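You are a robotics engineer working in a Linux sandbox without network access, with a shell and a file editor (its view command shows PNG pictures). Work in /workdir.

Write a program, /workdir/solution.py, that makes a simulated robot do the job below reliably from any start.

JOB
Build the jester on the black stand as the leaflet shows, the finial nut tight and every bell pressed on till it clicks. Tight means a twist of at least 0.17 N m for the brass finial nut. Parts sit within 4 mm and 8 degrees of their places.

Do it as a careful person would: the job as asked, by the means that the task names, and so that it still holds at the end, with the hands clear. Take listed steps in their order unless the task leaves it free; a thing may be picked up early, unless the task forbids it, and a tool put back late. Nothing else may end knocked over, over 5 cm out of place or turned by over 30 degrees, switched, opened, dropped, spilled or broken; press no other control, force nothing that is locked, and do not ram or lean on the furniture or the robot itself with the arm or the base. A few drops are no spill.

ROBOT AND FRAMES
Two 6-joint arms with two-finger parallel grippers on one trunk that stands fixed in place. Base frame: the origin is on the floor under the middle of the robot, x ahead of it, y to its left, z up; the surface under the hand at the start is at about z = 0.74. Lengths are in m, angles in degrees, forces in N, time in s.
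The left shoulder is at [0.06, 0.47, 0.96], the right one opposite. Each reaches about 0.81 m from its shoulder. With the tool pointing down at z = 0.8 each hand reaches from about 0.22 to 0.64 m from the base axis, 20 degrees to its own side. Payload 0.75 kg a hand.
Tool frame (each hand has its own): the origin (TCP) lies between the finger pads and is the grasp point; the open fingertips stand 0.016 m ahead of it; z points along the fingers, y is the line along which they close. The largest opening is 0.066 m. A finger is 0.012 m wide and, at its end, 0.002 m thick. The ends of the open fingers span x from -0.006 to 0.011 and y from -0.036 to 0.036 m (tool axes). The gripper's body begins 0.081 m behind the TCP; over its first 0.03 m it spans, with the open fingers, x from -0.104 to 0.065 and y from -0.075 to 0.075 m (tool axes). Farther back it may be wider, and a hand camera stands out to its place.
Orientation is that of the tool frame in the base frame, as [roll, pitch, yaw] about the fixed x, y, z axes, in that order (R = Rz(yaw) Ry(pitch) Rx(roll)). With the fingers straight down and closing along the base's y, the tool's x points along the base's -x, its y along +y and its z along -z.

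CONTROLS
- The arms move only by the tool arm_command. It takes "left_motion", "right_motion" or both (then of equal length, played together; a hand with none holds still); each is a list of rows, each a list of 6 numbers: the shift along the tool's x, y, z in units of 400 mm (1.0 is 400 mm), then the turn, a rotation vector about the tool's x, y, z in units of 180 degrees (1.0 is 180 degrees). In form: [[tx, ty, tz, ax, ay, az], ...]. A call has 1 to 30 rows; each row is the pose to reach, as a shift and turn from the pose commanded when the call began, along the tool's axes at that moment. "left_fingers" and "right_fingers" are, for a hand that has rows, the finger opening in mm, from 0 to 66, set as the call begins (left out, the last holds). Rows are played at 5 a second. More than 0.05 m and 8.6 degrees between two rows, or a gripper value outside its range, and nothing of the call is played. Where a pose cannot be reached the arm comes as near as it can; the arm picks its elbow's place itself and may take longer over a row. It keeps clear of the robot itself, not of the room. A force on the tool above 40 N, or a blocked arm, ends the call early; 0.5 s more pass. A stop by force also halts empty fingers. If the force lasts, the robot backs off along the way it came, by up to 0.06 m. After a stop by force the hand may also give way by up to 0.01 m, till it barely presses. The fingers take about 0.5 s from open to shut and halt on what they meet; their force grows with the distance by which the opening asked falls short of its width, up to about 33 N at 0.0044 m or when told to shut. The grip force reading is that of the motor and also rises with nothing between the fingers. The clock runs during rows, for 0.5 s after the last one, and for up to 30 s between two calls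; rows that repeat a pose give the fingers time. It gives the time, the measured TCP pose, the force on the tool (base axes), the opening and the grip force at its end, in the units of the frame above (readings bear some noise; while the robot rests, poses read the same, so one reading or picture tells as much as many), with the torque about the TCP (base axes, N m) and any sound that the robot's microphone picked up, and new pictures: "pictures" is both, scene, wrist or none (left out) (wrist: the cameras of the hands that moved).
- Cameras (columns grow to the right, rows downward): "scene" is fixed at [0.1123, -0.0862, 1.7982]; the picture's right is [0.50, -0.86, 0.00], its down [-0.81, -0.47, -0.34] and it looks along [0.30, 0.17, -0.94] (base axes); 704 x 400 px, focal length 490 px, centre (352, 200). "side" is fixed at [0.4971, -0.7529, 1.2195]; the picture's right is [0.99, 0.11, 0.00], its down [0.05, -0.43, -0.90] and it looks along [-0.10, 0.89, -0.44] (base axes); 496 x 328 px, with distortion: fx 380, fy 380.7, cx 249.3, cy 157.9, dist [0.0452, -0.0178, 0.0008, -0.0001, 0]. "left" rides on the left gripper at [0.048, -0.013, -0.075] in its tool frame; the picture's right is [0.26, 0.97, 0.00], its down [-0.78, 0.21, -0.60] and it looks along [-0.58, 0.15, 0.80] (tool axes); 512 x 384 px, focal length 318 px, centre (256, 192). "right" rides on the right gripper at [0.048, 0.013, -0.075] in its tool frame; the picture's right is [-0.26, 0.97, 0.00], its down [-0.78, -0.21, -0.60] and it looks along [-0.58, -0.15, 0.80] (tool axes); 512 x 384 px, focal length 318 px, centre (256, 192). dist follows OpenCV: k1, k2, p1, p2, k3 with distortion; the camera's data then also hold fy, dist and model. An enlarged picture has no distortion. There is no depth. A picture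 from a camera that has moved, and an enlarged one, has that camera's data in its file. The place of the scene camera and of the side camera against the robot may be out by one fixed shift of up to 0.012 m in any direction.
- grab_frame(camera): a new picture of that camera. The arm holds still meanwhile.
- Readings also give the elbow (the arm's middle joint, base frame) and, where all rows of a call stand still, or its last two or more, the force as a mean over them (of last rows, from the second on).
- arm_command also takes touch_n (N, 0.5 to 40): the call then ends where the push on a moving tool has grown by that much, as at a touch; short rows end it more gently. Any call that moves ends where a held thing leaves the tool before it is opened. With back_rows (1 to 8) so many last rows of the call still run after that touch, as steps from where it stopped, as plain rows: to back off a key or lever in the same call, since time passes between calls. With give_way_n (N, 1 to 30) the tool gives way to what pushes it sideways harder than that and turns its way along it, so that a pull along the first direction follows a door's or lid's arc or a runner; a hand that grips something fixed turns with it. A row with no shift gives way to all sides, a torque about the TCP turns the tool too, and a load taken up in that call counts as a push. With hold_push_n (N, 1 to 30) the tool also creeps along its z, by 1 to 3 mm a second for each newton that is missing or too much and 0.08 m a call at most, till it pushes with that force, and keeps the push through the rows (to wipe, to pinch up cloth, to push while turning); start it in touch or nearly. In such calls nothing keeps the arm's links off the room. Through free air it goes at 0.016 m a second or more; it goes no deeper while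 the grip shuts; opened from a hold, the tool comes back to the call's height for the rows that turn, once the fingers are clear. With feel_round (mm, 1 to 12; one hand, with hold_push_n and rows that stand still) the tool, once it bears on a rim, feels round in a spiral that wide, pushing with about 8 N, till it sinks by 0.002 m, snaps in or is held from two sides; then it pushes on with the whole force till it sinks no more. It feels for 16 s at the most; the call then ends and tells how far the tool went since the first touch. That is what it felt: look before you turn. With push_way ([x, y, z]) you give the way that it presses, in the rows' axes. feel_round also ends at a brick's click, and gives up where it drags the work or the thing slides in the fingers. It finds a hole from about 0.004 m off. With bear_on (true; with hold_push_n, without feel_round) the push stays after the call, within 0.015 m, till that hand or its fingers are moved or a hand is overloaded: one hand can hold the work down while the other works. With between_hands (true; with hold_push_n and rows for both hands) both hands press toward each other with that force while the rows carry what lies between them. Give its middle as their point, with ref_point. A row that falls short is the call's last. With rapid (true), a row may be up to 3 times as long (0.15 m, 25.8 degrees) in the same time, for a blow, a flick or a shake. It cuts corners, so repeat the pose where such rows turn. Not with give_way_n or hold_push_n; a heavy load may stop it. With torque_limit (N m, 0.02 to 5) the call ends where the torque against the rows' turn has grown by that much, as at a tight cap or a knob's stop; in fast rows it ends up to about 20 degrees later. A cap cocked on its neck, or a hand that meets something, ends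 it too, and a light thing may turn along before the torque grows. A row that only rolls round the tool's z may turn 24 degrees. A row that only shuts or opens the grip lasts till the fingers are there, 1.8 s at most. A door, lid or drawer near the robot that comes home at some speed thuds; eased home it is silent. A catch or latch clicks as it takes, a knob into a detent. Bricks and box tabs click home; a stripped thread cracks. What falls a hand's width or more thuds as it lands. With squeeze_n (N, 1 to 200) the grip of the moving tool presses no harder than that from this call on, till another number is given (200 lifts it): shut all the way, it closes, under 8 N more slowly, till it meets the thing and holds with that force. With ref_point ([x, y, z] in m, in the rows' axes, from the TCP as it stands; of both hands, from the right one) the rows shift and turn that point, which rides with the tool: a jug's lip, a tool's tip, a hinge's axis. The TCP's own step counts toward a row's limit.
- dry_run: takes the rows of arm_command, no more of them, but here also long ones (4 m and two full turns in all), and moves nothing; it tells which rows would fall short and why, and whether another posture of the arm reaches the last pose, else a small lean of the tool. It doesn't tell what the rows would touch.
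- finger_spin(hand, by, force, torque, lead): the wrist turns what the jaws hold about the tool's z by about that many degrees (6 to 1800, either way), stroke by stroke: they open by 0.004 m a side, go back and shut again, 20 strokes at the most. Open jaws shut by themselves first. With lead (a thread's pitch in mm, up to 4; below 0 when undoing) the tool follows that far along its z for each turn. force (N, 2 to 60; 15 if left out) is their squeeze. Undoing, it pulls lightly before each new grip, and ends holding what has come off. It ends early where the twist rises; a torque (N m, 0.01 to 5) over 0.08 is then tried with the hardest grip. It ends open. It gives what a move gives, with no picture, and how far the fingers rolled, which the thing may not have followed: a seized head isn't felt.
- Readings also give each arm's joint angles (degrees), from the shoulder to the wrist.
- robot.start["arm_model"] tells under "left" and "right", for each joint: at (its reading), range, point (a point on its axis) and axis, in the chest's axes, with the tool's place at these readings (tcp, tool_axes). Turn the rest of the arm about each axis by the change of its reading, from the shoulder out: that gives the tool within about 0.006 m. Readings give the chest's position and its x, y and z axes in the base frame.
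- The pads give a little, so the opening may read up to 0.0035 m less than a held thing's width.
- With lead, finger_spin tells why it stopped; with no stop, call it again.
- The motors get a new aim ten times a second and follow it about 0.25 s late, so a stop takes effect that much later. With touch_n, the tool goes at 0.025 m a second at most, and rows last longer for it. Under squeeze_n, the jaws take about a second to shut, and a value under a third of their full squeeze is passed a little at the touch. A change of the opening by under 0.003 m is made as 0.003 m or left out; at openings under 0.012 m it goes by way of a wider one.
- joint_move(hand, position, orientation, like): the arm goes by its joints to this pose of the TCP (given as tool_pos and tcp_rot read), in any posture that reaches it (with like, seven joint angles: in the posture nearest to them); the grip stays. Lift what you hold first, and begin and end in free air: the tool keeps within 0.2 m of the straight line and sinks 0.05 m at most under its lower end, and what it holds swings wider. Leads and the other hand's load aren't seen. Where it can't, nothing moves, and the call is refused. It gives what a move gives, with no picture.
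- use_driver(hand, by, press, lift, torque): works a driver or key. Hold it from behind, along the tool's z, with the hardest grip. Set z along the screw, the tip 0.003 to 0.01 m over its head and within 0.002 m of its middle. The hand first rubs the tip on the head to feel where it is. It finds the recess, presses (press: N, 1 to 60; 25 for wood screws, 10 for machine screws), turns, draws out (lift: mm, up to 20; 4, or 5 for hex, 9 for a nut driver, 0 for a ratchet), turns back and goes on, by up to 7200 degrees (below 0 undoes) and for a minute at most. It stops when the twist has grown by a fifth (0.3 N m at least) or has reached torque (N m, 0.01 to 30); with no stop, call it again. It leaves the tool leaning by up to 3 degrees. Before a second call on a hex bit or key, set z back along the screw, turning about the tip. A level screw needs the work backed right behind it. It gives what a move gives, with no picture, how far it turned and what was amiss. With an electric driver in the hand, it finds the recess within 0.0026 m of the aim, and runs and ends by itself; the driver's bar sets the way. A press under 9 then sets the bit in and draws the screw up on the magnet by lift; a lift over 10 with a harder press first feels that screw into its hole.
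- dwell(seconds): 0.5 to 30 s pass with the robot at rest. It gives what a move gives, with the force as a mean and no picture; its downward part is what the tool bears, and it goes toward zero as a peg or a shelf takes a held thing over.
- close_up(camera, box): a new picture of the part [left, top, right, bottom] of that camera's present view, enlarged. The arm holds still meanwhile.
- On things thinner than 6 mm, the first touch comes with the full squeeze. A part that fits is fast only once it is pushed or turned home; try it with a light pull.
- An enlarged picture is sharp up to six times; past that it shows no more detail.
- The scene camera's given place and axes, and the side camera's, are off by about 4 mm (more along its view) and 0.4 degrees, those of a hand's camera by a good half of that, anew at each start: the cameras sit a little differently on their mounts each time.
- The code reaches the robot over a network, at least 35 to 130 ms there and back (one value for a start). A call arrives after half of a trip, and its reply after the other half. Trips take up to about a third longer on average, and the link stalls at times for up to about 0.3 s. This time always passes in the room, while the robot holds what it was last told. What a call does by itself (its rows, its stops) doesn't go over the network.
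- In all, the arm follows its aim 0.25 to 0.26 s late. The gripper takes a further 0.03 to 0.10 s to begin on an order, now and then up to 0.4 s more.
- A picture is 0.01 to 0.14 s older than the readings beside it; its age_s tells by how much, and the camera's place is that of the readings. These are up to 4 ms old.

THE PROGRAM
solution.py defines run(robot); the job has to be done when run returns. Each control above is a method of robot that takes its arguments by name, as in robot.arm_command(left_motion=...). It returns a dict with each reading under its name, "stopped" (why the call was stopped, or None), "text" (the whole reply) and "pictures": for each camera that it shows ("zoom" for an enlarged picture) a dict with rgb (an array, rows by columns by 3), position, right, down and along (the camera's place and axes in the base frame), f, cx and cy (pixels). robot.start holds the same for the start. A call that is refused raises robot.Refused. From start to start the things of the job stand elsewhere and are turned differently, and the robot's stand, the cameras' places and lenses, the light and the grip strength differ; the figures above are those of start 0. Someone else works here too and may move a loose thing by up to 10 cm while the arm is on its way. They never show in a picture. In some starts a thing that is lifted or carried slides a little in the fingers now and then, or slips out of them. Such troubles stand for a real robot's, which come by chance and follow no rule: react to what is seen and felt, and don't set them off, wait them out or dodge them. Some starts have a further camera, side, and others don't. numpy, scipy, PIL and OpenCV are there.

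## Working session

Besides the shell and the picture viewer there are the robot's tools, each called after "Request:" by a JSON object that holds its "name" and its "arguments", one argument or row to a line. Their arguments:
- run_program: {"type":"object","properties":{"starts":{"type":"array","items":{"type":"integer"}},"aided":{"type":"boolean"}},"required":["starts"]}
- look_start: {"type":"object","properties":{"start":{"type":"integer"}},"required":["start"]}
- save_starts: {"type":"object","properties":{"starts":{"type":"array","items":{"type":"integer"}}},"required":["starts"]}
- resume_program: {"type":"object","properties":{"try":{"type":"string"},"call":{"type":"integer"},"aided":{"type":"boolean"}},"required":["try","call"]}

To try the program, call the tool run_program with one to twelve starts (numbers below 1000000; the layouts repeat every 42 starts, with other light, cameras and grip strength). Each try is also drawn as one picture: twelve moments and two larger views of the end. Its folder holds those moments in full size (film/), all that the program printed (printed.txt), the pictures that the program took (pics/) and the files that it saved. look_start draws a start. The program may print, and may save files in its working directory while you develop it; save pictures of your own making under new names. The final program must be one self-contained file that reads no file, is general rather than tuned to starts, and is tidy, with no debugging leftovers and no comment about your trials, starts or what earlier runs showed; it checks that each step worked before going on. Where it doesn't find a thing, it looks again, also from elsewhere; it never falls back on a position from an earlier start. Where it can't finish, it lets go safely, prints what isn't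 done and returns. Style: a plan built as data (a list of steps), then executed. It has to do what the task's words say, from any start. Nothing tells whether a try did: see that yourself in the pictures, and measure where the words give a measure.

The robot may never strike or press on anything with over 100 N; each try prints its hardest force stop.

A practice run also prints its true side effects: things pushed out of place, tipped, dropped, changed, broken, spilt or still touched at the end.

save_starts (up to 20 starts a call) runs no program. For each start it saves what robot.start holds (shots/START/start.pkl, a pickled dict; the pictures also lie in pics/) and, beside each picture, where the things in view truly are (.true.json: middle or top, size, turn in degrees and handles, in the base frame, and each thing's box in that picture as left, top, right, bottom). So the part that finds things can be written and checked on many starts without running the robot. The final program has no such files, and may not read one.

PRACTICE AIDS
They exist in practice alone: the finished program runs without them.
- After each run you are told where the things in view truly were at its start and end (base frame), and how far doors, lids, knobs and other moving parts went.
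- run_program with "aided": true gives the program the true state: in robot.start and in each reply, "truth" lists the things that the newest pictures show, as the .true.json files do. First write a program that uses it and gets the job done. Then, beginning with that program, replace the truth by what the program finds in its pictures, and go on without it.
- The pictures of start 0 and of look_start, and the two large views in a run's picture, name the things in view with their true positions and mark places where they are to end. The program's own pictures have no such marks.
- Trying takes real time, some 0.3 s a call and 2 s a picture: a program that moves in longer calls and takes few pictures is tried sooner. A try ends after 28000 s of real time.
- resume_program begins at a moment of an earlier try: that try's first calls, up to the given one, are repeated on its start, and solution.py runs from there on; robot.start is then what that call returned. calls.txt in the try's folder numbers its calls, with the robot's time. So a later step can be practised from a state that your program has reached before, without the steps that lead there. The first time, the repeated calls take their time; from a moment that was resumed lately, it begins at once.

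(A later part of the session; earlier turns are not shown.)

```bash
cd /workdir && cat src/g_bench.py src/i_handling.py src/j_survey.py
```

```text
# ---------------------------------------------------------------- the bench: what is where, and free ways

class Room:
    """What one arm has to keep clear of."""

    def __init__(self, bench, arm, bodies=None):
        self.bench, self.arm = bench, arm
        bodies = bodies or bench.bodies(arm.held) + bench.other(arm).bodies()
        self.tree = cKDTree(np.concatenate([carry(pose, shape.skin) for shape, pose in bodies]), balanced_tree=False)

    def room_for(self, points):
        distances = self.tree.query(points, distance_upper_bound=0.045)[0]
        return np.minimum(distances, points[..., 2] - self.bench.floor(points)).min(-1)

    def clearance(self, q, width, laden=False):
        """The least distance between the arm and anything else, for each of a stack of postures."""
        margins = (0, 0, 8 * MM, 18 * MM)
        rooms = [self.room_for(carry(pose, shape.skin)) - margin
                 for (shape, pose), margin in zip(self.arm.bodies(q, width), margins)]
        if laden and self.arm.held:
            load = thinned(self.arm.held.kind.shape.skin, 5 * MM)
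            rooms.append(self.room_for(carry(self.arm.chain.tool(q) @ self.arm.grip, load)))
        return np.minimum(np.min(rooms, 0), 0.03)

    def route(self, goal):
        """A joint path to the goal that keeps well clear, except near its ends."""
        arm, chain, start, width = self.arm, self.arm.chain, self.arm.goal, self.arm.width
        ends = np.array([start, goal])
        end_rooms = self.clearance(ends, width, True) - 1.5 * MM

        def raised(q, level, drawn_in):
            pose = chain.tool(q, true=False)
            inward = unit((chain.shoulder - origin(pose)) * [1, 1, 0])
            lifted = shift(max(level - pose[2, 3], 0) * Z + drawn_in * inward) @ pose
            return np.clip(chain.read_joints(lifted), *JOINT_LIMITS)

        def is_free(path):
            steps = arm.paced([start] + path, 0.015, 5 * DEG)
            for some in (steps[2::5], steps):
                travelled = abs((some[:, None] - ends) * [0.5, 0.5, 0.35, 0.15, 0.2, 0.03]).max(-1)
                needed = np.minimum(0.022, (end_rooms + 0.25 * travelled).min(1))
                if len(some) and (self.clearance(some, width, True) < needed).any():
                    return False
            return True

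        paths = [[goal]]
        for drawn_in, level in itertools.product((0, 0.08, 0.2), (0.83, 0.88, 0.94, 1, 1.06, 1.14)):
            first, last = raised(start, level, drawn_in), raised(goal, level, drawn_in)
            paths += [[first, goal], [last, goal], [first, last, goal],
                      [raised(start, level, 0), first, last, raised(goal, level, 0), goal]]
        for path in paths:
            if is_free(path):
                return path
        raise Setback('the %s arm has no free way' % arm.side)


class Bench:
    """The robot, and all that is known of the things before it."""

    def __init__(self, robot):
        self.robot = robot
        self.arms = [Arm(robot, side) for side in ('left', 'right')]
        self.mat = np.eye(4)
        self.things, self.phantoms = [], []

    def other(self, arm):
        return self.arms[arm is self.arms[0]]

    def nearest_arm(self, point):
        return min(self.arms, key=lambda arm: norm(point - arm.chain.shoulder))

    def those(self, kind):
        return [thing for thing in self.things if thing.kind is kind]

    def forget(self, thing):
        self.things.remove(thing)
        self.phantoms.append(thing)
        raise Setback('the %s is not where it was' % thing.kind.name)

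    def move(self, thing, pose):
        """Notes a thing's new pose; what is fitted on it goes along."""
        for other in self.things:
            if other.host is thing:
                self.move(other, pose @ inverse(thing.pose) @ other.pose)
        thing.pose = pose

    def bodies(self, *without):
        return [thing.body for thing in self.things if thing not in without]

    def on_mat(self, points, margin=0.):
        return (abs(carry(inverse(self.mat), points)[..., :2]) < MAT_HALF - margin).all(-1)

    def floor(self, points):
        """The height of the arms' feet, of the robot's own bench, of the mat or of the table."""
        x, y = points[..., 0], abs(points[..., 1]) - self.arms[0].chain.shoulder[1]
        return np.select([(x < 0.16) & (abs(y) < 0.095), x < 0.185, self.on_mat(points, -2 * MM)],
                         [1., 0.835, MAT_Z], TABLE_Z)

    def travel(self, arm, goal, opening=None):
        arm.follow(Room(self, arm).route(goal), 0.03 if arm.held else 0.04)
        if opening and abs(opening - arm.width) > 3 * MM:
            arm.fingers(opening)
        arm.take_aim()

    def make_way_for(self, arm):
        if not self.other(arm).held:
            self.park(self.other(arm))

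    def park(self, arm):
        posture = np.array([np.copysign(35, arm.chain.shoulder[1]), -20, 105, 0, 85, 0]) * DEG
        if abs(arm.goal - posture).max() > 5 * DEG:
            self.travel(arm, posture)

    def shoot(self, arm, point=None, radius=None):
        """A picture from the hand's camera, enlarged to so much round a point if one is given."""
        chain = arm.chain
        if point is None:
            data = self.robot.grab_frame(camera=arm.side)['pictures'][arm.side]
        else:
            whole = Picture(self.robot.start['pictures'][arm.side], arm.pose @ chain.lens)
            half = np.clip(radius * whole.focal / norm(point - origin(whole.pose)) / whole.size[1], 1 / 12, 0.5)
            half = np.round(half * 128) / 128 * whole.size
            middle = np.clip(np.round(whole.project(point)), half, whole.size - half)
            box = np.r_[middle - half, middle + half].astype(int).tolist()
            data = self.robot.close_up(camera=arm.side, box=box)['pictures']['zoom']
        arm.q = chain.read_joints(stated_pose(data) @ inverse(chain.mount))
        picture = Picture(data, arm.pose @ chain.lens, arm.gain)
        picture.hands = arm.bodies()[:2] + self.other(arm).bodies()
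        return picture

    def sight_grid(self, arm):
        """Takes a whole picture and improves the arm's calibration by the grid in it."""
        chain, picture = arm.chain, self.shoot(arm)
        slope = chain.predict(arm.q)[1]
        expected = slope @ chain.covariance @ slope.T + READING_NOISE
        seen = locate_on_grid(picture, self.mat, expected)
        if seen:
            off = gap(picture.pose, seen[0])
            if off @ np.linalg.solve(expected + seen[1], off) < 150:
                arm.sightings.append((arm.q, *seen))
                chain.calibrate(arm.sightings)
                picture.pose = arm.pose @ chain.lens
        return picture

    def overlook(self, arm, point, roll, height=0.33):
        """Brings the camera high over a point, as nearly as it can, the wrist rolled so far."""
        heading, tilt = lattice(range(-180, 180, 15), range(0, 41, 5)).T * DEG
        poses = tool_axes(heading + azimuth(point - arm.chain.shoulder), tilt, heading + roll)
        cameras = poses @ arm.chain.lens
        sights = swing(cameras, unit([0, -0.1, 1]))
        q = arm.chain.joints(shift(point + sights * height / sights[:, 2:] - origin(cameras)) @ poses)
        self.travel(arm, q[np.argmin(strain(q) + (np.arccos(-sights[:, 2]) / (20 * DEG)) ** 2)], FULLY_OPEN)

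    def vantages(self, arm, point, distance, way):
        """Postures from which the camera looks at a point, the best for looking along the way first."""
        heading, tilt, roll = lattice(range(-180, 180, 20), range(0, 61, 10), range(-135, 181, 45)).T * DEG
        poses = tool_axes(heading + azimuth(point - arm.chain.shoulder), tilt, roll)
        sight = distance * unit([0, -0.33, 1])
        poses = shift(point - carry(poses @ arm.chain.lens, sight)) @ poses
        q = arm.chain.joints(poses)
        astray = np.arccos(np.clip(swing(poses @ arm.chain.lens, unit(sight)) @ unit(way), -1, 1))
        costs = strain(q) + (astray / (18 * DEG)) ** 2 + 0.1 * norm(q - arm.goal, axis=1)
        order = np.argsort(costs)[:min(60, np.isfinite(costs).sum())]
        return q[order], costs[order]

    def view(self, arm, thing, way, point, radius):
        """Brings the camera to where it sees so much of a thing round a point; takes a whole and a close picture."""
        probes = carry(thing.pose, thing.kind.shape.skin)
        probes = probes[norm(probes - point, axis=1) < radius]
        probes = probes[::len(probes) // 40 + 1]
        room, options = Room(self, arm), []
        for farther in (0, 0.05, 0.11):
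            for q, cost in zip(*self.vantages(arm, point, 0.14 + radius + farther, way)):
                cost += 12 * farther
                if options and cost > min(option[0] for option in options):
                    break
                if room.clearance(q, FULLY_OPEN) > 0.012:
                    camera = Picture(self.robot.start['pictures'][arm.side], arm.chain.predict(q)[0])
                    depths = nearest_faces(camera, self.bodies(thing), camera.project(probes))[0]
                    options.append((cost + 15 * np.mean(depths < carry(inverse(camera.pose), probes)[:, 2] - 0.01), q))
        if not options:
            raise Setback('the %s camera cannot get a view of the %s' % (arm.side, thing.kind.name))
        self.travel(arm, min(options, key=lambda option: option[0])[1], FULLY_OPEN)
        return self.sight_grid(arm), self.shoot(arm, point, radius)

    def views(self, arm, thing, tilt=35, point=None, radius=None):
        """The whole and the close pictures of a thing from two sides."""
        point = thing.middle if point is None else point
        radius = radius or thing.kind.shape.radius + 10 * MM
        self.make_way_for(arm)
        ways = swing(tool_axes(azimuth(point - arm.chain.shoulder) + np.array([-48, 48]) * DEG, tilt * DEG), Z)
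        return zip(*[self.view(arm, thing, way, point, radius) for way in ways])

    def refit(self, thing, freedom, pictures):
        return fit(*thing.body, freedom, pictures, self.bodies(thing))


# ---------------------------------------------------------------- choosing grasps

LIFT = 0.03
STAND_OFF = 0.045
LEAST_ROOM = 0.6 * MM
DETOUR = 3.


def backed(pose, distance):
    return pose @ shift(-np.multiply.outer(distance, Z))


def spins(count):
    return turn(Z, np.arange(count) * 2 * np.pi / count)


def cheapest(options):
    return min(options, key=lambda option: option[0])


def present_grasp(arm):
    width = np.array([arm.width + 2 * MM])
    return Grasps(inverse(arm.grip)[None], width, np.minimum(width + 7 * MM, FULLY_OPEN), np.zeros(1))


def rough_strain(arm, tools):
    """The strain of a stack of tool poses, quickly reckoned; infinite where the palm would be in the table."""
    strains = np.full(tools.shape[:-2], np.inf)
    lowest = (tools[..., 2, :3] @ PALM.quads[:, 0].T).min(-1) + tools[..., 2, 3]
    wrists = origin(tools) - arm.chain.hand * tools[..., :3, 2] - arm.chain.shoulder
    possible = (lowest > TABLE_Z + 6 * MM) & (norm(wrists, axis=-1) < arm.chain.upper + arm.chain.fore + 0.03)
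    if possible.any():
        strains[possible] = strain(arm.chain.joints(tools[possible], rounds=1))
    return strains


class Holds:
    """How well an arm can hold a thing by each of some grasps, at any of some poses and lifted from there."""

    def __init__(self, bench, arm, thing, grasps, poses, rise):
        self.arm, self.rise, self.room = arm, rise, Room(bench, arm, bench.bodies(thing))
        self.grasps, self.poses = grasps, np.reshape(poses, (-1, 4, 4))
        tools = self.poses[:, None] @ grasps.frame
        self.strains = (rough_strain(arm, tools) + rough_strain(arm, shift(rise * Z) @ tools)) / 2
        for side in FINGERS:
            n, k = np.nonzero(self.strains < np.inf)
            fingers = tools[n, k] @ shift(side * grasps.opening[k, None] / 2 * Y)
            touching = self.room.room_for(carry(fingers, thinned(FINGERS[side].points, 8 * MM))) < LEAST_ROOM
            self.strains[n[touching], k[touching]] = np.inf
        self.costs = self.strains.min(0)
        self.cramps = {}

    def cramp(self, tool, grasp):
        """The cost of the nearness of other things to the hand; infinite if it would touch them."""
        lifts = shift(np.linspace(0, self.rise, int(self.rise / 0.015) + 2)[:, None] * Z) @ tool
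        q = self.arm.chain.joints(np.r_[backed(tool, np.array([0, 0.01, 0.025, STAND_OFF])), lifts])
        room = self.room.clearance(q[:4], grasp.opening).min() if leeway(q).min() > 0 else 0
        if room > LEAST_ROOM:
            room = min(room, self.room.clearance(q[4:], grasp.width).min())
        return 3 * MM / (room + MM) if room > LEAST_ROOM else np.inf

    def best(self, k):
        """The least cost of holding by one grasp, and the pose for it."""
        best = np.inf, None
        for n in np.argsort(self.strains[:, k]):
            if self.strains[n, k] + 0.2 >= best[0]:
                break
            tool = self.poses[n] @ self.grasps.frame[k]
            key = tuple(np.round(tool.ravel(), 4))
            if key not in self.cramps:
                self.cramps[key] = self.cramp(tool, self.grasps[k])
            best = cheapest([best, (self.strains[n, k] + self.cramps[key], self.poses[n])])
        return best


def best_grasp(*holds, patience=300):
    """The cost of the grasp that suits all the holds best, and that grasp."""
    least = holds[0].grasps.cost + sum(hold.costs for hold in holds)
    best = np.inf, None
    for k in np.argsort(least)[:patience]:
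        cost = least[k]
        if cost + 0.3 >= best[0]:
            break
        for hold in holds:
            cost = cost + hold.best(k)[0] - hold.costs[k] if cost < best[0] else np.inf
        best = cheapest([best, (cost, holds[0].grasps[k])])
    return best


class Meeting:
    """How well a thing held by each of some grasps can be passed in the air to the hand that is to seat it."""

    def __init__(self, bench, thing, grasps, puts):
        self.bench, self.thing, self.grasps, self.puts = bench, thing, grasps, puts
        self.taker, self.giver = puts.arm, bench.other(puts.arm)
        places = lattice([bench.mat[0, 3] - 0.12], [-0.09, 0, 0.07], [MAT_Z + 0.11])
        turns = attitudes(thing.kind, 90) @ shift(-thing.kind.shape.middle)
        self.poses = (shift(places)[:, None] @ turns).reshape(-1, 4, 4)
        self.takes = []
        for k in np.argsort(puts.grasps.cost + puts.costs)[np.unique(np.geomspace(1, 600, 70).astype(int)) - 1]:
            take, cost = puts.grasps[k], puts.best(k)[0]
            if cost < np.inf:
                self.takes.append((cost + take.cost + rough_strain(self.taker, self.poses @ take.frame), take))
        self.costs = np.full(len(grasps.cost), min((costs.min() for costs, _ in self.takes), default=np.inf) + 2)

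    def best(self, k):
        """The least cost for one grasp of the giver's, the thing's pose at the meeting, and the taker's grasp."""
        given = self.grasps.frame[k]
        hand, strains = cKDTree(carry(given, HAND)), rough_strain(self.giver, self.poses @ given)
        options = []
        for costs, take in self.takes:
            if norm(carry(given, FINGERTIP) - carry(take.frame, FINGERTIP)) > 15 * MM:
                apart = hand.query(carry(take.frame, HAND), distance_upper_bound=0.02)[0].min()
                if apart > 5 * MM:
                    totals = costs + strains + 8 * MM / apart
                    options += [(totals[n], self.poses[n], take) for n in np.argsort(totals)[:4] if totals[n] < np.inf]
        for cost, pose, take in sorted(options, key=lambda option: option[0])[:12]:
            giving = self.giver.chain.joints(backed(pose @ given, np.array([0, STAND_OFF])))
            taking = self.taker.chain.joints(backed(pose @ take.frame, np.array([0, STAND_OFF])))
            others, offering = self.bench.bodies(self.thing), self.giver.bodies(giving[0])[2:]
            if (min(leeway(giving).min(), leeway(taking).min()) > 0
                    and self.puts.room.room_for(carry(pose, self.thing.kind.shape.skin)) > 0.02
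                    and Room(self.bench, self.giver, others).clearance(giving, 0.03).min() > 0.02
                    and Room(self.bench, self.taker, others + offering).clearance(taking, 0.03).min() > 0.02):
                return cost, pose, take
        return np.inf, None, None


def resting_poses(bench, thing, arms):
    """Ways to set a thing down where the mat is free and the arms reach it: as it should stand, and as it lay."""
    shape = thing.kind.shape
    spots = carry(bench.mat, lattice(np.arange(-0.15, 0.151, 0.015), np.arange(-0.39, 0.391, 0.015), [0]))
    taken = cKDTree(np.concatenate([carry(pose, other.skin)[:, :2] for other, pose in bench.bodies(thing)]))
    room = (taken.query(spots[:, :2])[0] - shape.radius) * bench.on_mat(spots, 0.025 + shape.radius / 2)
    costs = 0.05 / np.clip(room, 1e-6, 0.08) + sum((norm(spots - arm.chain.shoulder, axis=1) / 0.6) ** 6 for arm in arms)
    spot = spots[costs.argmin()]

    def set_down(turns):
        low = swing(turns, shape.skin)[..., 2].min(-1)
        return shift(spot - swing(turns, shape.middle) * [1, 1, 0] - low[:, None] * Z) @ turns

    if thing.kind in HORNS:
        return [set_down(np.concatenate([spins(ROUND) @ turn(X, side * np.pi / 2) for side in (1, -1)]))]
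    toward = azimuth(arms[-1].chain.shoulder - spot) - azimuth(thing.lay[:3, 2])
    return [set_down(spins(ROUND))] + [set_down(turn(Z, toward + np.arange(-far, far + 1, 15) * DEG)
                                                @ frame(rotvec_of(thing.lay))) for far in (30, 90, 180)]


# ---------------------------------------------------------------- looking over the bench

OUTLOOKS = {'left': [(0, 0.2, 0), (-0.04, 0.33, 80), (0.04, 0.3, 155), (-0.05, 0.08, -80), (0.03, 0.25, -155),
                     (0.02, -0.05, 40)],
            'right': [(-0.04, -0.1, 0), (0.12, -0.2, 80), (0.05, -0.3, 155), (-0.05, -0.33, -80),
                      (-0.03, -0.17, -155), (0.12, -0.38, -40)]}
STOCK = [RACK, LEAFLET, STAND, RUFF, FRILL, CROWN, HEAD, *HORNS * 2, NUT] + [GOLD_BELL] * 4 + [SILVER_BELL] * 4


def locate_mat(bench):
    for arm in bench.arms:
        arm.take_aim()
        bench.park(arm)
    shots = [reply['pictures']['scene'] for reply in (bench.robot.start, bench.robot.grab_frame(camera='scene'))]
    between_arms = lattice(np.arange(0.36, 0.58, 0.01), np.arange(-0.2, 0.3, 0.01), [MAT_Z])
    gain = Picture(shots[1], stated_pose(shots[1])).balance(between_arms)
    bench.mat, share = find_mat([Picture(shot, stated_pose(shot), gain) for shot in shots])
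    if share < 0.3:
        raise Setback('the mat is not in sight')


def calibrate(bench, arm):
    """Calibrates an arm on the mat's grid and its camera on its fingers; returns the pictures taken."""
    chain, pictures, postures = arm.chain, [], []
    for x, y, roll in OUTLOOKS[arm.side]:
        bench.overlook(arm, carry(bench.mat, [x, y, 0]), roll * DEG)
        if not pictures:
            places = lattice(np.arange(-0.14, 0.14, 0.005), np.arange(-0.38, 0.38, 0.005), [0])
            arm.gain = arm.gain * bench.shoot(arm).balance(carry(bench.mat, places))
        pictures.append(bench.sight_grid(arm))
        postures.append(arm.q)
    if len(arm.sightings) < 4:
        raise Setback('the %s camera does not make out the grid' % arm.side)
    from_tool = [Picture(picture.data, chain.mount, arm.gain, slack=0.) for picture in pictures]
    fingers = fit(OPEN, np.eye(4), free(2 * MM, 0.25, about=origin(chain.mount)), from_tool)
    chain.fix_camera(inverse(fingers.pose) @ chain.mount)
    chain.calibrate(arm.sightings)
    for picture, q in zip(pictures, postures):
        picture.pose, picture.hands[:2] = chain.predict(q)[0], arm.bodies(q)[:2]
    bench.park(arm)
    return pictures


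def survey(bench):
    locate_mat(bench)
    take_stock(bench, [picture for arm in bench.arms for picture in calibrate(bench, arm)])


def take_stock(bench, pictures):
    """Looks in the pictures for all the things that are not known."""
    search = Search(bench, pictures)
    for number, kind in enumerate(STOCK):
        if len(bench.those(kind)) == STOCK[:number].count(kind):
            search.find(kind)


def look_for(bench, kind):
    """Looks round the place where a kind of thing was last missed, then ever wider, till a loose one is known."""
    missed = [thing.middle for thing in bench.phantoms if thing.kind is kind]
    rounds = [missed[-1] + np.c_[ring_of(0.06, 4), [0] * 4]] if missed else []
    rounds += [carry(bench.mat, lattice(xs, ys, [0])) for xs, ys in
               (([-0.07, 0.12], np.linspace(-0.4, 0.4, 6)), ([-0.1, 0.05, 0.2], np.linspace(-0.52, 0.48, 7)))]
    for points in rounds:
        pictures = []
        for number, point in enumerate(sorted(points, key=lambda point: point[1])):
            arm = bench.nearest_arm(point)
            bench.make_way_for(arm)
            bench.overlook(arm, np.r_[point[:2], MAT_Z], wrapped(2.2 * number, 5.2))
            pictures.append(bench.sight_grid(arm))
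        take_stock(bench, pictures)
        if any(not thing.host for thing in bench.those(kind)):
            return
    raise Setback('no %s is in sight' % kind.name)


def inspect(bench, thing):
    """Finds out from close by just how a loose thing lies; forgets it if it is not there."""
    kind, arm, supposed = thing.kind, bench.nearest_arm(thing.middle), thing.pose
    for _ in range(3):
        before, others = thing.middle, bench.bodies(thing)
        _, pictures = bench.views(arm, thing)
        seen = best_fit(kind, [thing.pose], 4 * MM, 8, pictures, others)
        for _ in range(1 + (kind in HORNS)):
            seen = best_fit(kind, look_alikes(kind, seen.pose), 2.5 * MM, 12, pictures, others)
        if seen.share < 0.25 * kind.clarity:
            break
        thing.pose = seen.pose
        if seen.share > 0.62 * kind.clarity and norm(thing.middle - before) < 6 * MM:
            return
    thing.pose = supposed
    bench.forget(thing)
```

```bash
cd /workdir && cat src/b_shapes.py && cat exp/trace.py && cat b.sh ed.py last.sh exp/o.py
```

```text
# ---------------------------------------------------------------- shapes

ANY, PURPLE, YELLOW, RED, GREEN, WHITE, DARK, WOOD, SILVER = PAINTS = range(9)


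def polygon(radii, count):
    """Points round a closed outline whose corners lie at equal angles."""
    angles = np.linspace(0, 2 * np.pi, len(radii) + 1)
    corners = np.append(radii, radii[0]) * np.exp(1j * angles)
    return np.interp(np.arange(count) * 2 * np.pi / count, angles, corners)


def square(side):
    return [side / 2, side / 2 ** 0.5] * 4


def loft(sections, paints, count=32, at=(0, 0)):
    """Level outlines (radius or corner radii, height; in mm), and the paint between each two."""
    rings = []
    for radii, height in sections:
        flat = polygon(radii if np.ndim(radii) else [radii] * count, count) + complex(*at)
        rings.append(np.stack([flat.real, flat.imag, np.full(count, height)], -1))
    return np.array(rings) * MM, paints


def bar(sections, paint=DARK):
    """A closed run of rectangles (height, x from, x to, y from, y to; in mm)."""
    rings = [[(x1, y0, z), (x1, y1, z), (x0, y1, z), (x0, y0, z)] for z, x0, x1, y0, y1 in sections]
    ends = [0.99 * np.mean(ring, 0) + 0.01 * np.array(ring) for ring in (rings[0], rings[-1])]
    return np.array(ends[:1] + rings + ends[1:]) * MM, paint


def subdivided(counts):
    """For items cut into so many pieces: each piece's item, and the share of it at the piece's middle."""
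    item = np.repeat(np.arange(len(counts)), counts)
    return item, (np.arange(len(item)) - (np.cumsum(counts) - counts)[item] + 0.5) / counts[item]


class Shape:
    """A painted surface of four-cornered faces, with points along its edges and all over its skin."""

    def __init__(self, *lofts, grain=2 * MM, middle=None):
        quads, paints, neighbours = [], [], []
        for rings, paint in lofts:
            ahead = np.roll(rings, -1, 1)
            faces = np.stack([rings[:-1], ahead[:-1], ahead[1:], rings[1:]], 2)
            index = sum(map(len, quads)) + np.arange(faces[..., 0, 0].size).reshape(faces.shape[:2])
            neighbours.append(np.stack([np.roll(index, -1, 1), np.r_[index[1:], index[-1:]]], -1).reshape(-1, 2))
            paints.append(np.array([np.broadcast_to(p, index.shape[1]) for p in
                                    (paint if isinstance(paint, list) else [paint] * len(index))]).ravel())
            quads.append(faces.reshape(-1, 4, 3))
        self.quads, self.paints = np.concatenate(quads), np.concatenate(paints)
        a, b, c, d = np.moveaxis(self.quads, 1, 0)
        self.normals = unit(np.cross(c - a, d - b))
        self.middle = (a.min(0) + c.max(0)) / 2 if middle is None else middle
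        self.radius = norm(self.quads - self.middle, axis=-1).max()

        starts, runs = np.r_[b, c], np.r_[c - b, d - c]
        lengths = norm(runs, axis=1)
        counts = (lengths / (0.7 * grain)).astype(int) + 1
        edge, share = subdivided(counts)
        self.points, self.runs = starts[edge] + share[:, None] * runs[edge], (runs / counts[:, None])[edge]
        self.sides = np.stack([np.tile(np.arange(len(a)), 2), np.concatenate(neighbours).T.ravel()], -1)[edge]
        self.marked = ((dot(*self.normals[self.sides.T]) < np.cos(28 * DEG))
                       | np.not_equal(*self.paints[self.sides.T]))

        face, u = subdivided((np.maximum(norm(b - a, axis=1), norm(c - d, axis=1)) * 2 / grain).astype(int) + 1)
        low, high = a[face] + u[:, None] * (b - a)[face], d[face] + u[:, None] * (c - d)[face]
        strip, v = subdivided((norm(high - low, axis=1) * 2 / grain).astype(int) + 1)
        skin = low[strip] + v[:, None] * (high - low)[strip]
        kept = sparse(skin, grain)
        self.skin, self.skin_faces = skin[kept], face[strip[kept]]


def sparse(points, grain):
    """The numbers of some of the points, about a grain apart."""
    return np.unique(np.round(points / grain) @ [1, 1e3, 1e6], return_index=True)[1]


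def thinned(points, grain):
    return points[sparse(points, grain)]


def ring_of(radius, count, first=0.):
    angles = first + np.arange(count) * 2 * np.pi / count
    return radius * np.stack([np.cos(angles), np.sin(angles)], -1)


def bored(sections, paints, count=32):
    """A loft with the square hole for the post through it."""
    ends = [(square(8.4), sections[k][1]) for k in (0, -1)]
    return loft(ends[:1] + sections + ends[::-1], [ANY] + paints + [DARK], count)


def dots(radius):
    return [loft([(1.8, 4), (1.8, 4.02), (0.01, 4.02)], WHITE, 8, at) for at in ring_of(radius, 8)]


def pin(x, y, z):
    return loft([(2.3, z), (2.3, z + 3.2), (1.2, z + PIN_LENGTH), (0.01, z + PIN_LENGTH)], ANY, 12, (x, y))


def ruff_shape():
    rim, field = [58, 42.1, 76, 42.1] * 4, [55.15, 39.4, 70.55, 39.4] * 4
    plate = bored([(rim, 0), (rim, 4), (field, 4), (15, 4), (15, 14.6), (11, 16)], [YELLOW] * 2 + [PURPLE] * 4)
    return Shape(plate, *dots(39), *[pin(*at) for at in RUFF_PINS])


def frill_shape():
    rim = [45, 29.1] * 8
    return Shape(bored([(rim, 0), (rim, 4), (13, 4), (13, 11.6), (9.5, 13)], [YELLOW] * 5), *dots(30.4))


def head_shape():
    heights = np.linspace(0, 56, 15)
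    radii = CubicSpline(np.linspace(0, 56, 7), [12.7, 23.15, 26.55, 27.87, 27.7, 26.35, 24])(heights)
    face = np.where(abs(wrapped(np.arange(0.5, 48) * 7.5 - 45, 360)) < 97.5, WHITE, DARK)
    return Shape(bored(list(zip(radii, heights)), [face] * 15, 48))


def crown_shape():
    band = bored([(29.4, 0), (29.5, 2.5), (30.1, 18.2), (30.2, 20.4), (28.6, 22)], [YELLOW, ANY, YELLOW, RED, RED], 48)
    hole = [(square(8.5), 22.02), (square(8.4), 22.02), (0.01, 22.02)]
    return Shape(band, *[loft(hole, [RED, DARK], 8, at) for at in ring_of(CROWN_HOLE[0], 4)])


def nut_shape():
    sections = [(0.01, 0), (11.3, 0), (12.5, 2.2), (12.5, 13.7), (4.8, 17.3), (6.5, 21.6), (4, 25.7), (0.01, 26.8)]
    return Shape(loft(sections, YELLOW), grain=1.5 * MM)


def bell_shape(radius, middle, paint):
    def arc(start, end, count):
        return [(radius * np.cos(a), middle + radius * np.sin(a)) for a in np.linspace(start, end, count)]

    body = arc(np.arcsin((4.6 - middle) / radius), -0.06, 5) + [(radius + 0.55, middle)] + arc(0.06, 1.57, 9)
    return Shape(loft([(0.01, 4), (2.5, 0), (6.25, 0), (6.25, 4)] + body, paint, 24), grain=1.5 * MM, middle=middle * MM * Z)


def horn_line(u):
    """Middle, direction and radius (mm) of a horn, from its foot (0) to its tip (8)."""
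    knots = [(0, 0, 3.45, 8.4), (0.5, 0, 11.5, 8.6), (3.8, 0, 20.7, 8.3), (9.25, 0, 29.05, 7.65), (17.25, 0, 35.5, 7.05),
             (25.4, 0, 40.5, 6.45), (33.15, 0, 45.75, 5.85), (38.15, 0, 52.55, 5), (38.85, 0, 58.5, 4.65)]
    line = CubicSpline(range(9), knots, bc_type=((1, [0, 0, 8.5, 0]), (1, [0, 0, 6.5, -0.4])))
    return line(u)[:, :3], unit(line(u, 1)[:, :3]), line(u)[:, 3]


def horn_shape(paint):
    middles, ways, radii = horn_line(np.linspace(0, 8, 25))
    rings = middles[:, None] + radii[:, None, None] * (ring_of(1, 20) @ np.stack([np.cross(Y, ways), 0 * ways + Y], 1))
    tenon = loft([(0.01, -TENON), (square(5.6), -TENON), (square(8.1), 3 - TENON), (square(8.1), 0)], WOOD, 8)
    bands = [loft([(0.01, low), (radius, low), (radius, high), (0.01, high)], YELLOW, 20, (x, 0))
             for x, radius, low, high in ((0, 8.4, 0, 3.45), (HORN_PIN[0], 5.45, 58.5, HORN_PIN[2]))]
    return Shape((rings * MM, paint), tenon, *bands, pin(*HORN_PIN), grain=1.5 * MM)


def stand_shape():
    foot = loft([(70, 0), (70, 12), (60, 15), (24.3, 17.3), (19.8, 29), (22, 37), (22, 38), (square(8), 38)], DARK, 48)
    post = loft([(square(8), 38), (square(8), 141), (square(5.6), 144), (0.01, 144)], YELLOW, 8)
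    return Shape(foot, post, loft([(2.9, 144), (2.9, 154.4), (1.9, 156), (0.01, 156)], YELLOW, 16))


def leaflet_shape():
    """With its prop; only the foot of the page is painted, as the hands' cameras see little more."""
    sections = [(height, 0.577 * height, 155, -210, 210) for height in (0, 60, 260)]
    return Shape(bar(sections, [ANY, (ANY, ANY, WHITE, ANY), ANY, ANY]), grain=6 * MM)


def finger_shape(sides, opening=0):
    """One finger or both; only the edges of the front part are exact, so only those are kept."""
    rim = [(-1.4, 16), (8.4, 16), (20, -37.5), (28, -42), (31, -50), (24, -72), (-20, -72), (-25, -50), (-22, -37.5)]
    slot = [(2.1, -1.6), (2.2, -1.6), (9, -37.5), (11, -43), (19, -50), (19, -53), (-13, -53), (-13, -50), (-12, -37.5)]
    inner, outer = [7, 5.75, -0.1], [26, 22.7, 1.9]
    rings = np.array([[(x, opening / 2 + np.interp(z, [-72, -37.5, 16], depths), z) for x, z in outline]
                      for outline, depths in ((rim, inner), (rim, outer), (slot, outer), (slot, inner), (rim, inner),
                                              (rim, np.add(inner, 0.01)))])
    shape = Shape(*[(rings[:, ::side] * [MM, side * MM, MM], DARK) for side in sides], grain=3 * MM)
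    front = shape.points[:, 2] > -26 * MM
    shape.points, shape.runs, shape.sides, shape.marked = (
        values[front] for values in (shape.points, shape.runs, shape.sides, shape.marked))
    shape.skin = np.r_[shape.points, thinned(shape.skin, 7 * MM)]
    return shape


POST_TOP = 156
PIN_LENGTH = 4.8
TENON = 18.3
RUFF_PINS = np.c_[ring_of(57, 4, 45 * DEG), [4] * 4]
CROWN_HOLE = np.array([22, 0, 22])
HORN_PIN = np.array([38.85, 0, 60.2])
FINGERS = {side: finger_shape([side]) for side in (1, -1)}
OPEN = finger_shape((1, -1), 66.4)
FINGERTIP = np.array([3.3, 0, 16]) * MM
PALM = Shape(bar([(-101, -19, 27, -76, 76), (-74, -19, 27, -76, 76)]),
             bar([(-94, 27, 66, -26, 26), (-72, 42, 62, -26, 26)]),
             bar([(-136, -39, 14, -18, 18), (-86, -39, 14, -18, 18)]),
             bar([(-140, -80, -39, -22, 22), (-120, -108, -39, -22, 22), (-96, -98, -90, -22, 22)]),
             loft([(1, -235), (38, -225), (38, -136), (1, -136)], DARK, 8), grain=12 * MM)
HAND = np.r_[finger_shape((1, -1), 16).skin, finger_shape((1, -1), 30).skin, PALM.skin]
FOREARM = Shape(bar([(-30, -20, 290, -35, 35), (30, -20, 290, -35, 35)]), grain=25 * MM)


# ---------------------------------------------------------------- kinds of things and how they are held

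@dataclass
class Grasps:
    """Tool frames in a thing's own, each with the width held, the opening for going round it, and a cost."""
    frame: np.ndarray
    width: np.ndarray
    opening: np.ndarray
    cost: np.ndarray

    def __getitem__(self, which):
        return Grasps(self.frame[which], self.width[which], self.opening[which], self.cost[which])


@dataclass(eq=False)
class Kind:
    """clarity: the share of its edges that a good close picture shows; lean: how far it may lie tilted;
    makeshifts: grasps that only serve to get it out of an awkward place."""
    name: str
    shape: Shape
    paint: int
    symmetry: int
    clarity: float
    lean: int = 0
    grasps: Grasps = None
    makeshifts: Grasps = None


@dataclass(eq=False)
class Thing:
    """host: the thing on which it has been fitted; lay: its pose when it was last picked up."""
    kind: Kind
    pose: np.ndarray
    host: 'Thing' = None
    lay: np.ndarray = None
    tries: int = 0

    @property
    def body(self):
        return self.kind.shape, self.pose

    @property
    def middle(self):
        return carry(self.pose, self.kind.shape.middle)


def round_grasps(width, height, floor, headings=range(0, 360, 15)):
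    """Across a round body at a height, the fingertips staying above the floor (mm); from the side for a fallen one."""
    heading, pitch = lattice(headings, np.r_[np.arange(-52.5, 53, 7.5), -125, -100, -75, 75, 100, 125]).T * DEG
    beyond = np.minimum((height - floor - 5 * abs(np.sin(pitch))) / np.cos(pitch), height - floor)
    beyond = np.where(abs(pitch) < 1, beyond, 0.6 * (height - floor)) * MM
    grasps = shift(height * MM * Z) @ tool_axes(heading, pitch) @ shift(beyond[:, None] * Z - FINGERTIP)
    widths = np.full(len(grasps), width * MM)
    return Grasps(grasps, widths, np.minimum(widths + 10 * MM, FULLY_OPEN), np.minimum(2.5 * (pitch - 0.1) ** 2, 4))


def horn_grasps(places, skews, depths, slack):
    """Across the horn at places along it, so many degrees askew, the fingertips so many mm past its middle."""
    line, _, girths = horn_line(np.linspace(0, 8, 31))
    line, girths = np.r_[line, np.outer([-3, -7, -11, -15], Z)], np.r_[girths, [4.7] * 4]
    roll, pitch, flip = lattice(range(0, 360, 12), range(-60, 61, 10), [0, 180]).T * DEG
    found = []
    for u, skew, depth in itertools.product(places, skews, depths):
        (middle,), (way,), (radius,) = horn_line([u]) if u > 0 else ([-11 * Z], [Z], [4.1])
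        tips = (axes(way, Y, np.cross(way, Y), middle * MM) @ turn(X, roll) @ tool_axes(skew * DEG, pitch, flip)
                @ shift((depth - 2.5 * abs(np.sin(pitch)))[:, None] * MM * Z))
        x, y, z = np.moveaxis(carry(inverse(tips), line * MM), -1, 0) / MM
        outside = np.hypot(np.maximum(z, 0), np.maximum(abs(x) - 5 + 0.3 * np.minimum(z, 0), 0))
        bulge = abs(y) + np.sqrt(np.maximum(girths ** 2 - outside ** 2, 0)) + 0.1 * np.minimum(z + 5, 0)
        excess = np.maximum(np.where(outside < girths, bulge, 0).max(1) - radius, 0)
        costs = pitch ** 2 + 0.5 * excess + 0.08 * (u - 2.8) ** 2 + ((5 - depth) / 3) ** 2
        columns = tips @ shift(-FINGERTIP), 0 * costs + 2 * MM * radius, 2 * MM * (radius + excess + slack), costs
        found.append([column[excess < 1.3 + 0.2 * abs(skew)] for column in columns])
    return Grasps(*map(np.concatenate, zip(*found)))


HORN_GRASPS = (horn_grasps(np.arange(0.8, 6.1, 0.75), [0], [5], 4),
               horn_grasps([-1, 0.7, 1.6, 2.5, 3.4, 4.3, 5.2, 6.1, 7], [-36, -18, 0, 18, 36], [3, 0.5], 2.2))
ROUND = 24
CLEAR_OF_NOSE = [*range(0, 91, 15), *range(180, 271, 15)]
LEAFLET = Kind('leaflet', leaflet_shape(), WHITE, 1, 0.6)
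RACK = Kind('rack', Shape(bar([(z, -50, 50, -110, 110) for z in (0, 24)], WOOD), grain=3 * MM), WOOD, 2, 0.8)
STAND = Kind('stand', stand_shape(), DARK, 4, 0.62)
RUFF = Kind('ruff', ruff_shape(), PURPLE, 4, 0.36, 5, round_grasps(30, 11, 5.5))
FRILL = Kind('frill', frill_shape(), YELLOW, 4, 0.55, 10, round_grasps(26, 9.5, 5.2))
HEAD = Kind('head', head_shape(), WHITE, 1, 0.6, 120, round_grasps(55.6, 31, 20, CLEAR_OF_NOSE))
CROWN = Kind('crown', crown_shape(), RED, 4, 0.4, 10, round_grasps(59.6, 12, 4))
NUT = Kind('nut', nut_shape(), YELLOW, ROUND, 0.52, 120, round_grasps(25, 9, 3))
SILVER_BELL = Kind('silver bell', bell_shape(9.5, 12.15, SILVER), SILVER, ROUND, 0.46, 120, round_grasps(19, 12.2, 5.5))
GOLD_BELL = Kind('gold bell', bell_shape(8.5, 11.3, YELLOW), YELLOW, ROUND, 0.5, 120, round_grasps(17, 11.3, 5))
RED_HORN = Kind('red horn', horn_shape(RED), RED, 1, 0.6, 150, *HORN_GRASPS)
GREEN_HORN = Kind('green horn', horn_shape(GREEN), GREEN, 1, 0.52, 150, *HORN_GRASPS)
HORNS, BELLS = (RED_HORN, GREEN_HORN), (SILVER_BELL, GOLD_BELL)
import sys
_R=[None]; _t0=time.time(); STOP=None; RESUMES={}; SHOW=True
_print0=print
def print(*a): _print0('%4d'%_R[0].n,*a)
def _v(x): return '['+' '.join('%.1f'%v for v in x)+']'
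def _name(shape): return ([k.name for k in STOCK if k.shape is shape]+['?'])[0]
_fit=fit
def fit(shape,pose,freedom,pictures,others=(),rounds=3):
    f=_fit(shape,pose,freedom,pictures,others,rounds); fr=sys._getframe(1); who=fr.f_code.co_name
    if who=='refit': who=fr.f_back.f_code.co_name
    if who=='<genexpr>' and fr.f_back.f_code.co_name=='sight_host': _sh.append((f,pose,pictures,others))
    if who in ('close_on','sight_host','is_seated','follow_host','check_host') or who.startswith('see_'):
        print('  ',who,_name(shape),'%.2f'%f.share,_v(gap(pose,f.pose)/U6),'#%d'%_k[0])
        if SHOW: show(who+' '+_name(shape),pictures,[(shape,f.pose)],others)
    return f
_sh=[]; _sight=sight_host
def sight_host(B,a,h,m):
    _sh.clear(); p0=h.pose
    try: _sight(B,a,h,m)
    finally:
        if _sh: f,p,pics,o=max(_sh,key=lambda x:x[0].length); print('   sight',h.kind.name,'%.2f'%f.share,_v(gap(p0,f.pose)/U6),'#%d'%_k[0]); show('sight',pics,[(h.kind.shape,f.pose)],o)
_views=Bench.views
def views(s,*a,**k): r=list(_views(s,*a,**k)); s_last[:]=r; return r
s_last=[]; Bench.views=views
_inspect=inspect
def inspect(B,t):
    m=t.middle
    try: _inspect(B,t)
    finally:
        f=_fit(*t.body,free(.1*MM,0),s_last[1],B.bodies(t),1); print('   inspect',t.kind.name,'%.2f'%f.share,_v(t.middle/MM),'moved %.1f tilt %.0f'%(norm(m-t.middle)/MM,np.arccos(min(1,t.pose[2,2]))/DEG),'#%d'%_k[0]); show('inspect',s_last[1],[t.body],B.bodies(t))
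_cg=check_grip
def check_grip(B,a):
    g=a.grip; t=a.held; sh=B.shoot; ps=[]
    B.shoot=lambda *x: ps.append(sh(*x)) or ps[-1]
    try: return _cg(B,a)
    finally:
        del B.shoot; f=_fit(t.kind.shape,a.pose@a.grip,free(.1*MM,0),ps,B.bodies(t),1); d=shift(-PINCH)@a.grip@inverse(g)@shift(PINCH)
        print('   grip %.2f'%f.share,_v(gap(np.eye(4),d)/U6),'w %.1f'%(a.width/MM),'#%d'%_k[0]); show('grip',ps,[(t.kind.shape,a.pose@a.grip)],B.bodies(t))
_co=close_on
def close_on(B,a,t,g,*x):
    T=t.pose@g.frame; print('  take',a.side,t.kind.name,'cost %.1f w %.0f/%.0f lean %.0f tilt %.0f'%(g.cost,g.width/MM,g.opening/MM,np.arccos(-T[2,2])/DEG,np.arcsin(abs(T[2,1]))/DEG),_v(carry(g.frame,PINCH)/MM))
    _co(B,a,t,g,*x); print('   shut w %.1f'%(a.width/MM),_v((carry(a.grip@g.frame,FINGERTIP)-FINGERTIP)/MM))
_sink=Guide.sink
def sink(s,h,*a):
    m=s.miss; r=_sink(s,h,*a); print('   sink',_v(m/MM),'->',_v(s.miss/MM),r,'F',_v(s.arm.force),'lean %.0f'%(np.arccos(-s.arm.pose[2,2])/DEG)); return r
Guide.sink=sink
_press=Guide.press
def press(s,F): _press(s,F); print('    press',F,_v(s.miss/MM),'F',_v(s.arm.force))
Guide.press=press
def _wrap(name):
    f=globals()[name]
    def g(*a,**k): print(' ',name); return f(*a,**k)
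    globals()[name]=g
for _n in ('set_down','hand_over','look_for','free_hands'): _wrap(_n)
class Halt(Exception): pass
_fo=fit_one
def fit_one(B,place,host):
    if any(t.host is host and t.kind is place.kind and norm(origin(t.pose-host.pose@place.seat))<.01 for t in B.things): return
    if STOP and place.kind.name.endswith(STOP): raise Halt
    print('FIT',place.kind.name,'t %.0f real %.0f'%(B.arms[0].reply['t'],time.time()-_t0)); _fo(B,place,host); B.arms[0].fingers(None,1); save(B,B.robot,place.kind.name)
_st=screw_tight
def screw_tight(B,place,host):
    if not getattr(B,'tight',0): print('SCREW t %.0f real %.0f'%(B.arms[0].reply['t'],time.time()-_t0)); _st(B,place,host); B.tight=1; B.arms[0].fingers(None,1); save(B,B.robot,'tight')
for _s in PLAN: _s.action=globals()[_s.action.__name__]
_tt=Turner.turn; _tw=[]
def _turn(s,a):
    r=_tt(s,a)
    if len(a)>1: print('   stroke %.0f lean %.0f h %.2f tw %.2f %.2f'%(np.ptp(s.angles)/DEG,np.arcsin(s.grasp[0,2])/DEG,(s.nut.pose[2,3]-s.crown.pose[2,3])/MM-22,_tw[-1],r),_v(gap(s.tools(a[-1]),s.arm.pose)[:3]/MM),_v(origin(s.nut.pose)/MM)); _tw.clear()
    else: _tw.append(r)
    return r
Turner.turn=_turn
_tg=Turner.tighten
def _tighten(s,f):
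    try: _tg(s,f)
    finally: print('   twists over %.2f:'%f,' '.join('%.0f'%(100*(t-f)) for t in _tw))
Turner.tighten=_tighten
_ex=Arm.exert
def _exert(s,q,p,F):
    m=carry(s.pose,PINCH); _ex(s,q,p,F)
    if sys._getframe(1).f_code.co_name!='press': print('    push',_v(F[0]),_v((carry(s.pose,PINCH)-m)/MM),'F',_v(s.force))
Arm.exert=_exert
_sv,_ms,_run,_Bench=survey,measure_stand,run,Bench
def survey(B):
    if not B.things: _sv(B); print('found',len(B.things))
def measure_stand(B):
    if not getattr(B,'measured',0): _ms(B); B.measured=1; B.arms[0].fingers(None,1); save(B,B.robot,'stand')
def resumed(robot):
    import glob
    t=robot.start['t']; n=os.getcwd().split('_start')[-1]
    dt,f=min((abs(float(open(f).read())-t),f[:-2]) for f in glob.glob(f'/workdir/runs/*_start{n}/ck_*.pkl.t'))
    print('RESUME',f,dt); assert dt<3
    globals()['RESUME']=f; return restore(robot)
_save=save
def save(B,robot,name): _save(B,robot,name); open(f'ck_{robot.n:04d}.pkl.t','w').write(str(B.arms[0].reply['t']))
def run(robot):
    robot=_R[0]=Spy(robot)
    if robot.start['t']>0:
        B=resumed(robot); Bench.__init__=lambda s,r: s.__dict__.update(B.__dict__)
    try: _run(robot)
    except Halt: pass
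    except Exception: print(traceback.format_exc()); raise
    print('END real %.0f'%(time.time()-_t0))
cd /workdir; cat src/?_*.py exp/dev0.py "$@" > solution.py && python3 -c "import ast;ast.parse(open('solution.py').read())"
def sub(f,a,b):
    import glob
    f=glob.glob(f'/workdir/src/{f}_*.py')[0] if len(f)==1 else f
    s=open(f).read(); assert s.count(a)==1,(f,a,s.count(a)); open(f,'w').write(s.replace(a,b))
d=$(ls -d /workdir/runs/*/ | tail -1); echo $d; cd $d; cat log.txt; rm -f /workdir/v/a.png; [ -n "$1" ] && python3 /workdir/mont.py /workdir/v/a.png $1 ${2:-0.7} x*.jpg; true
STOP='gold bell'
```

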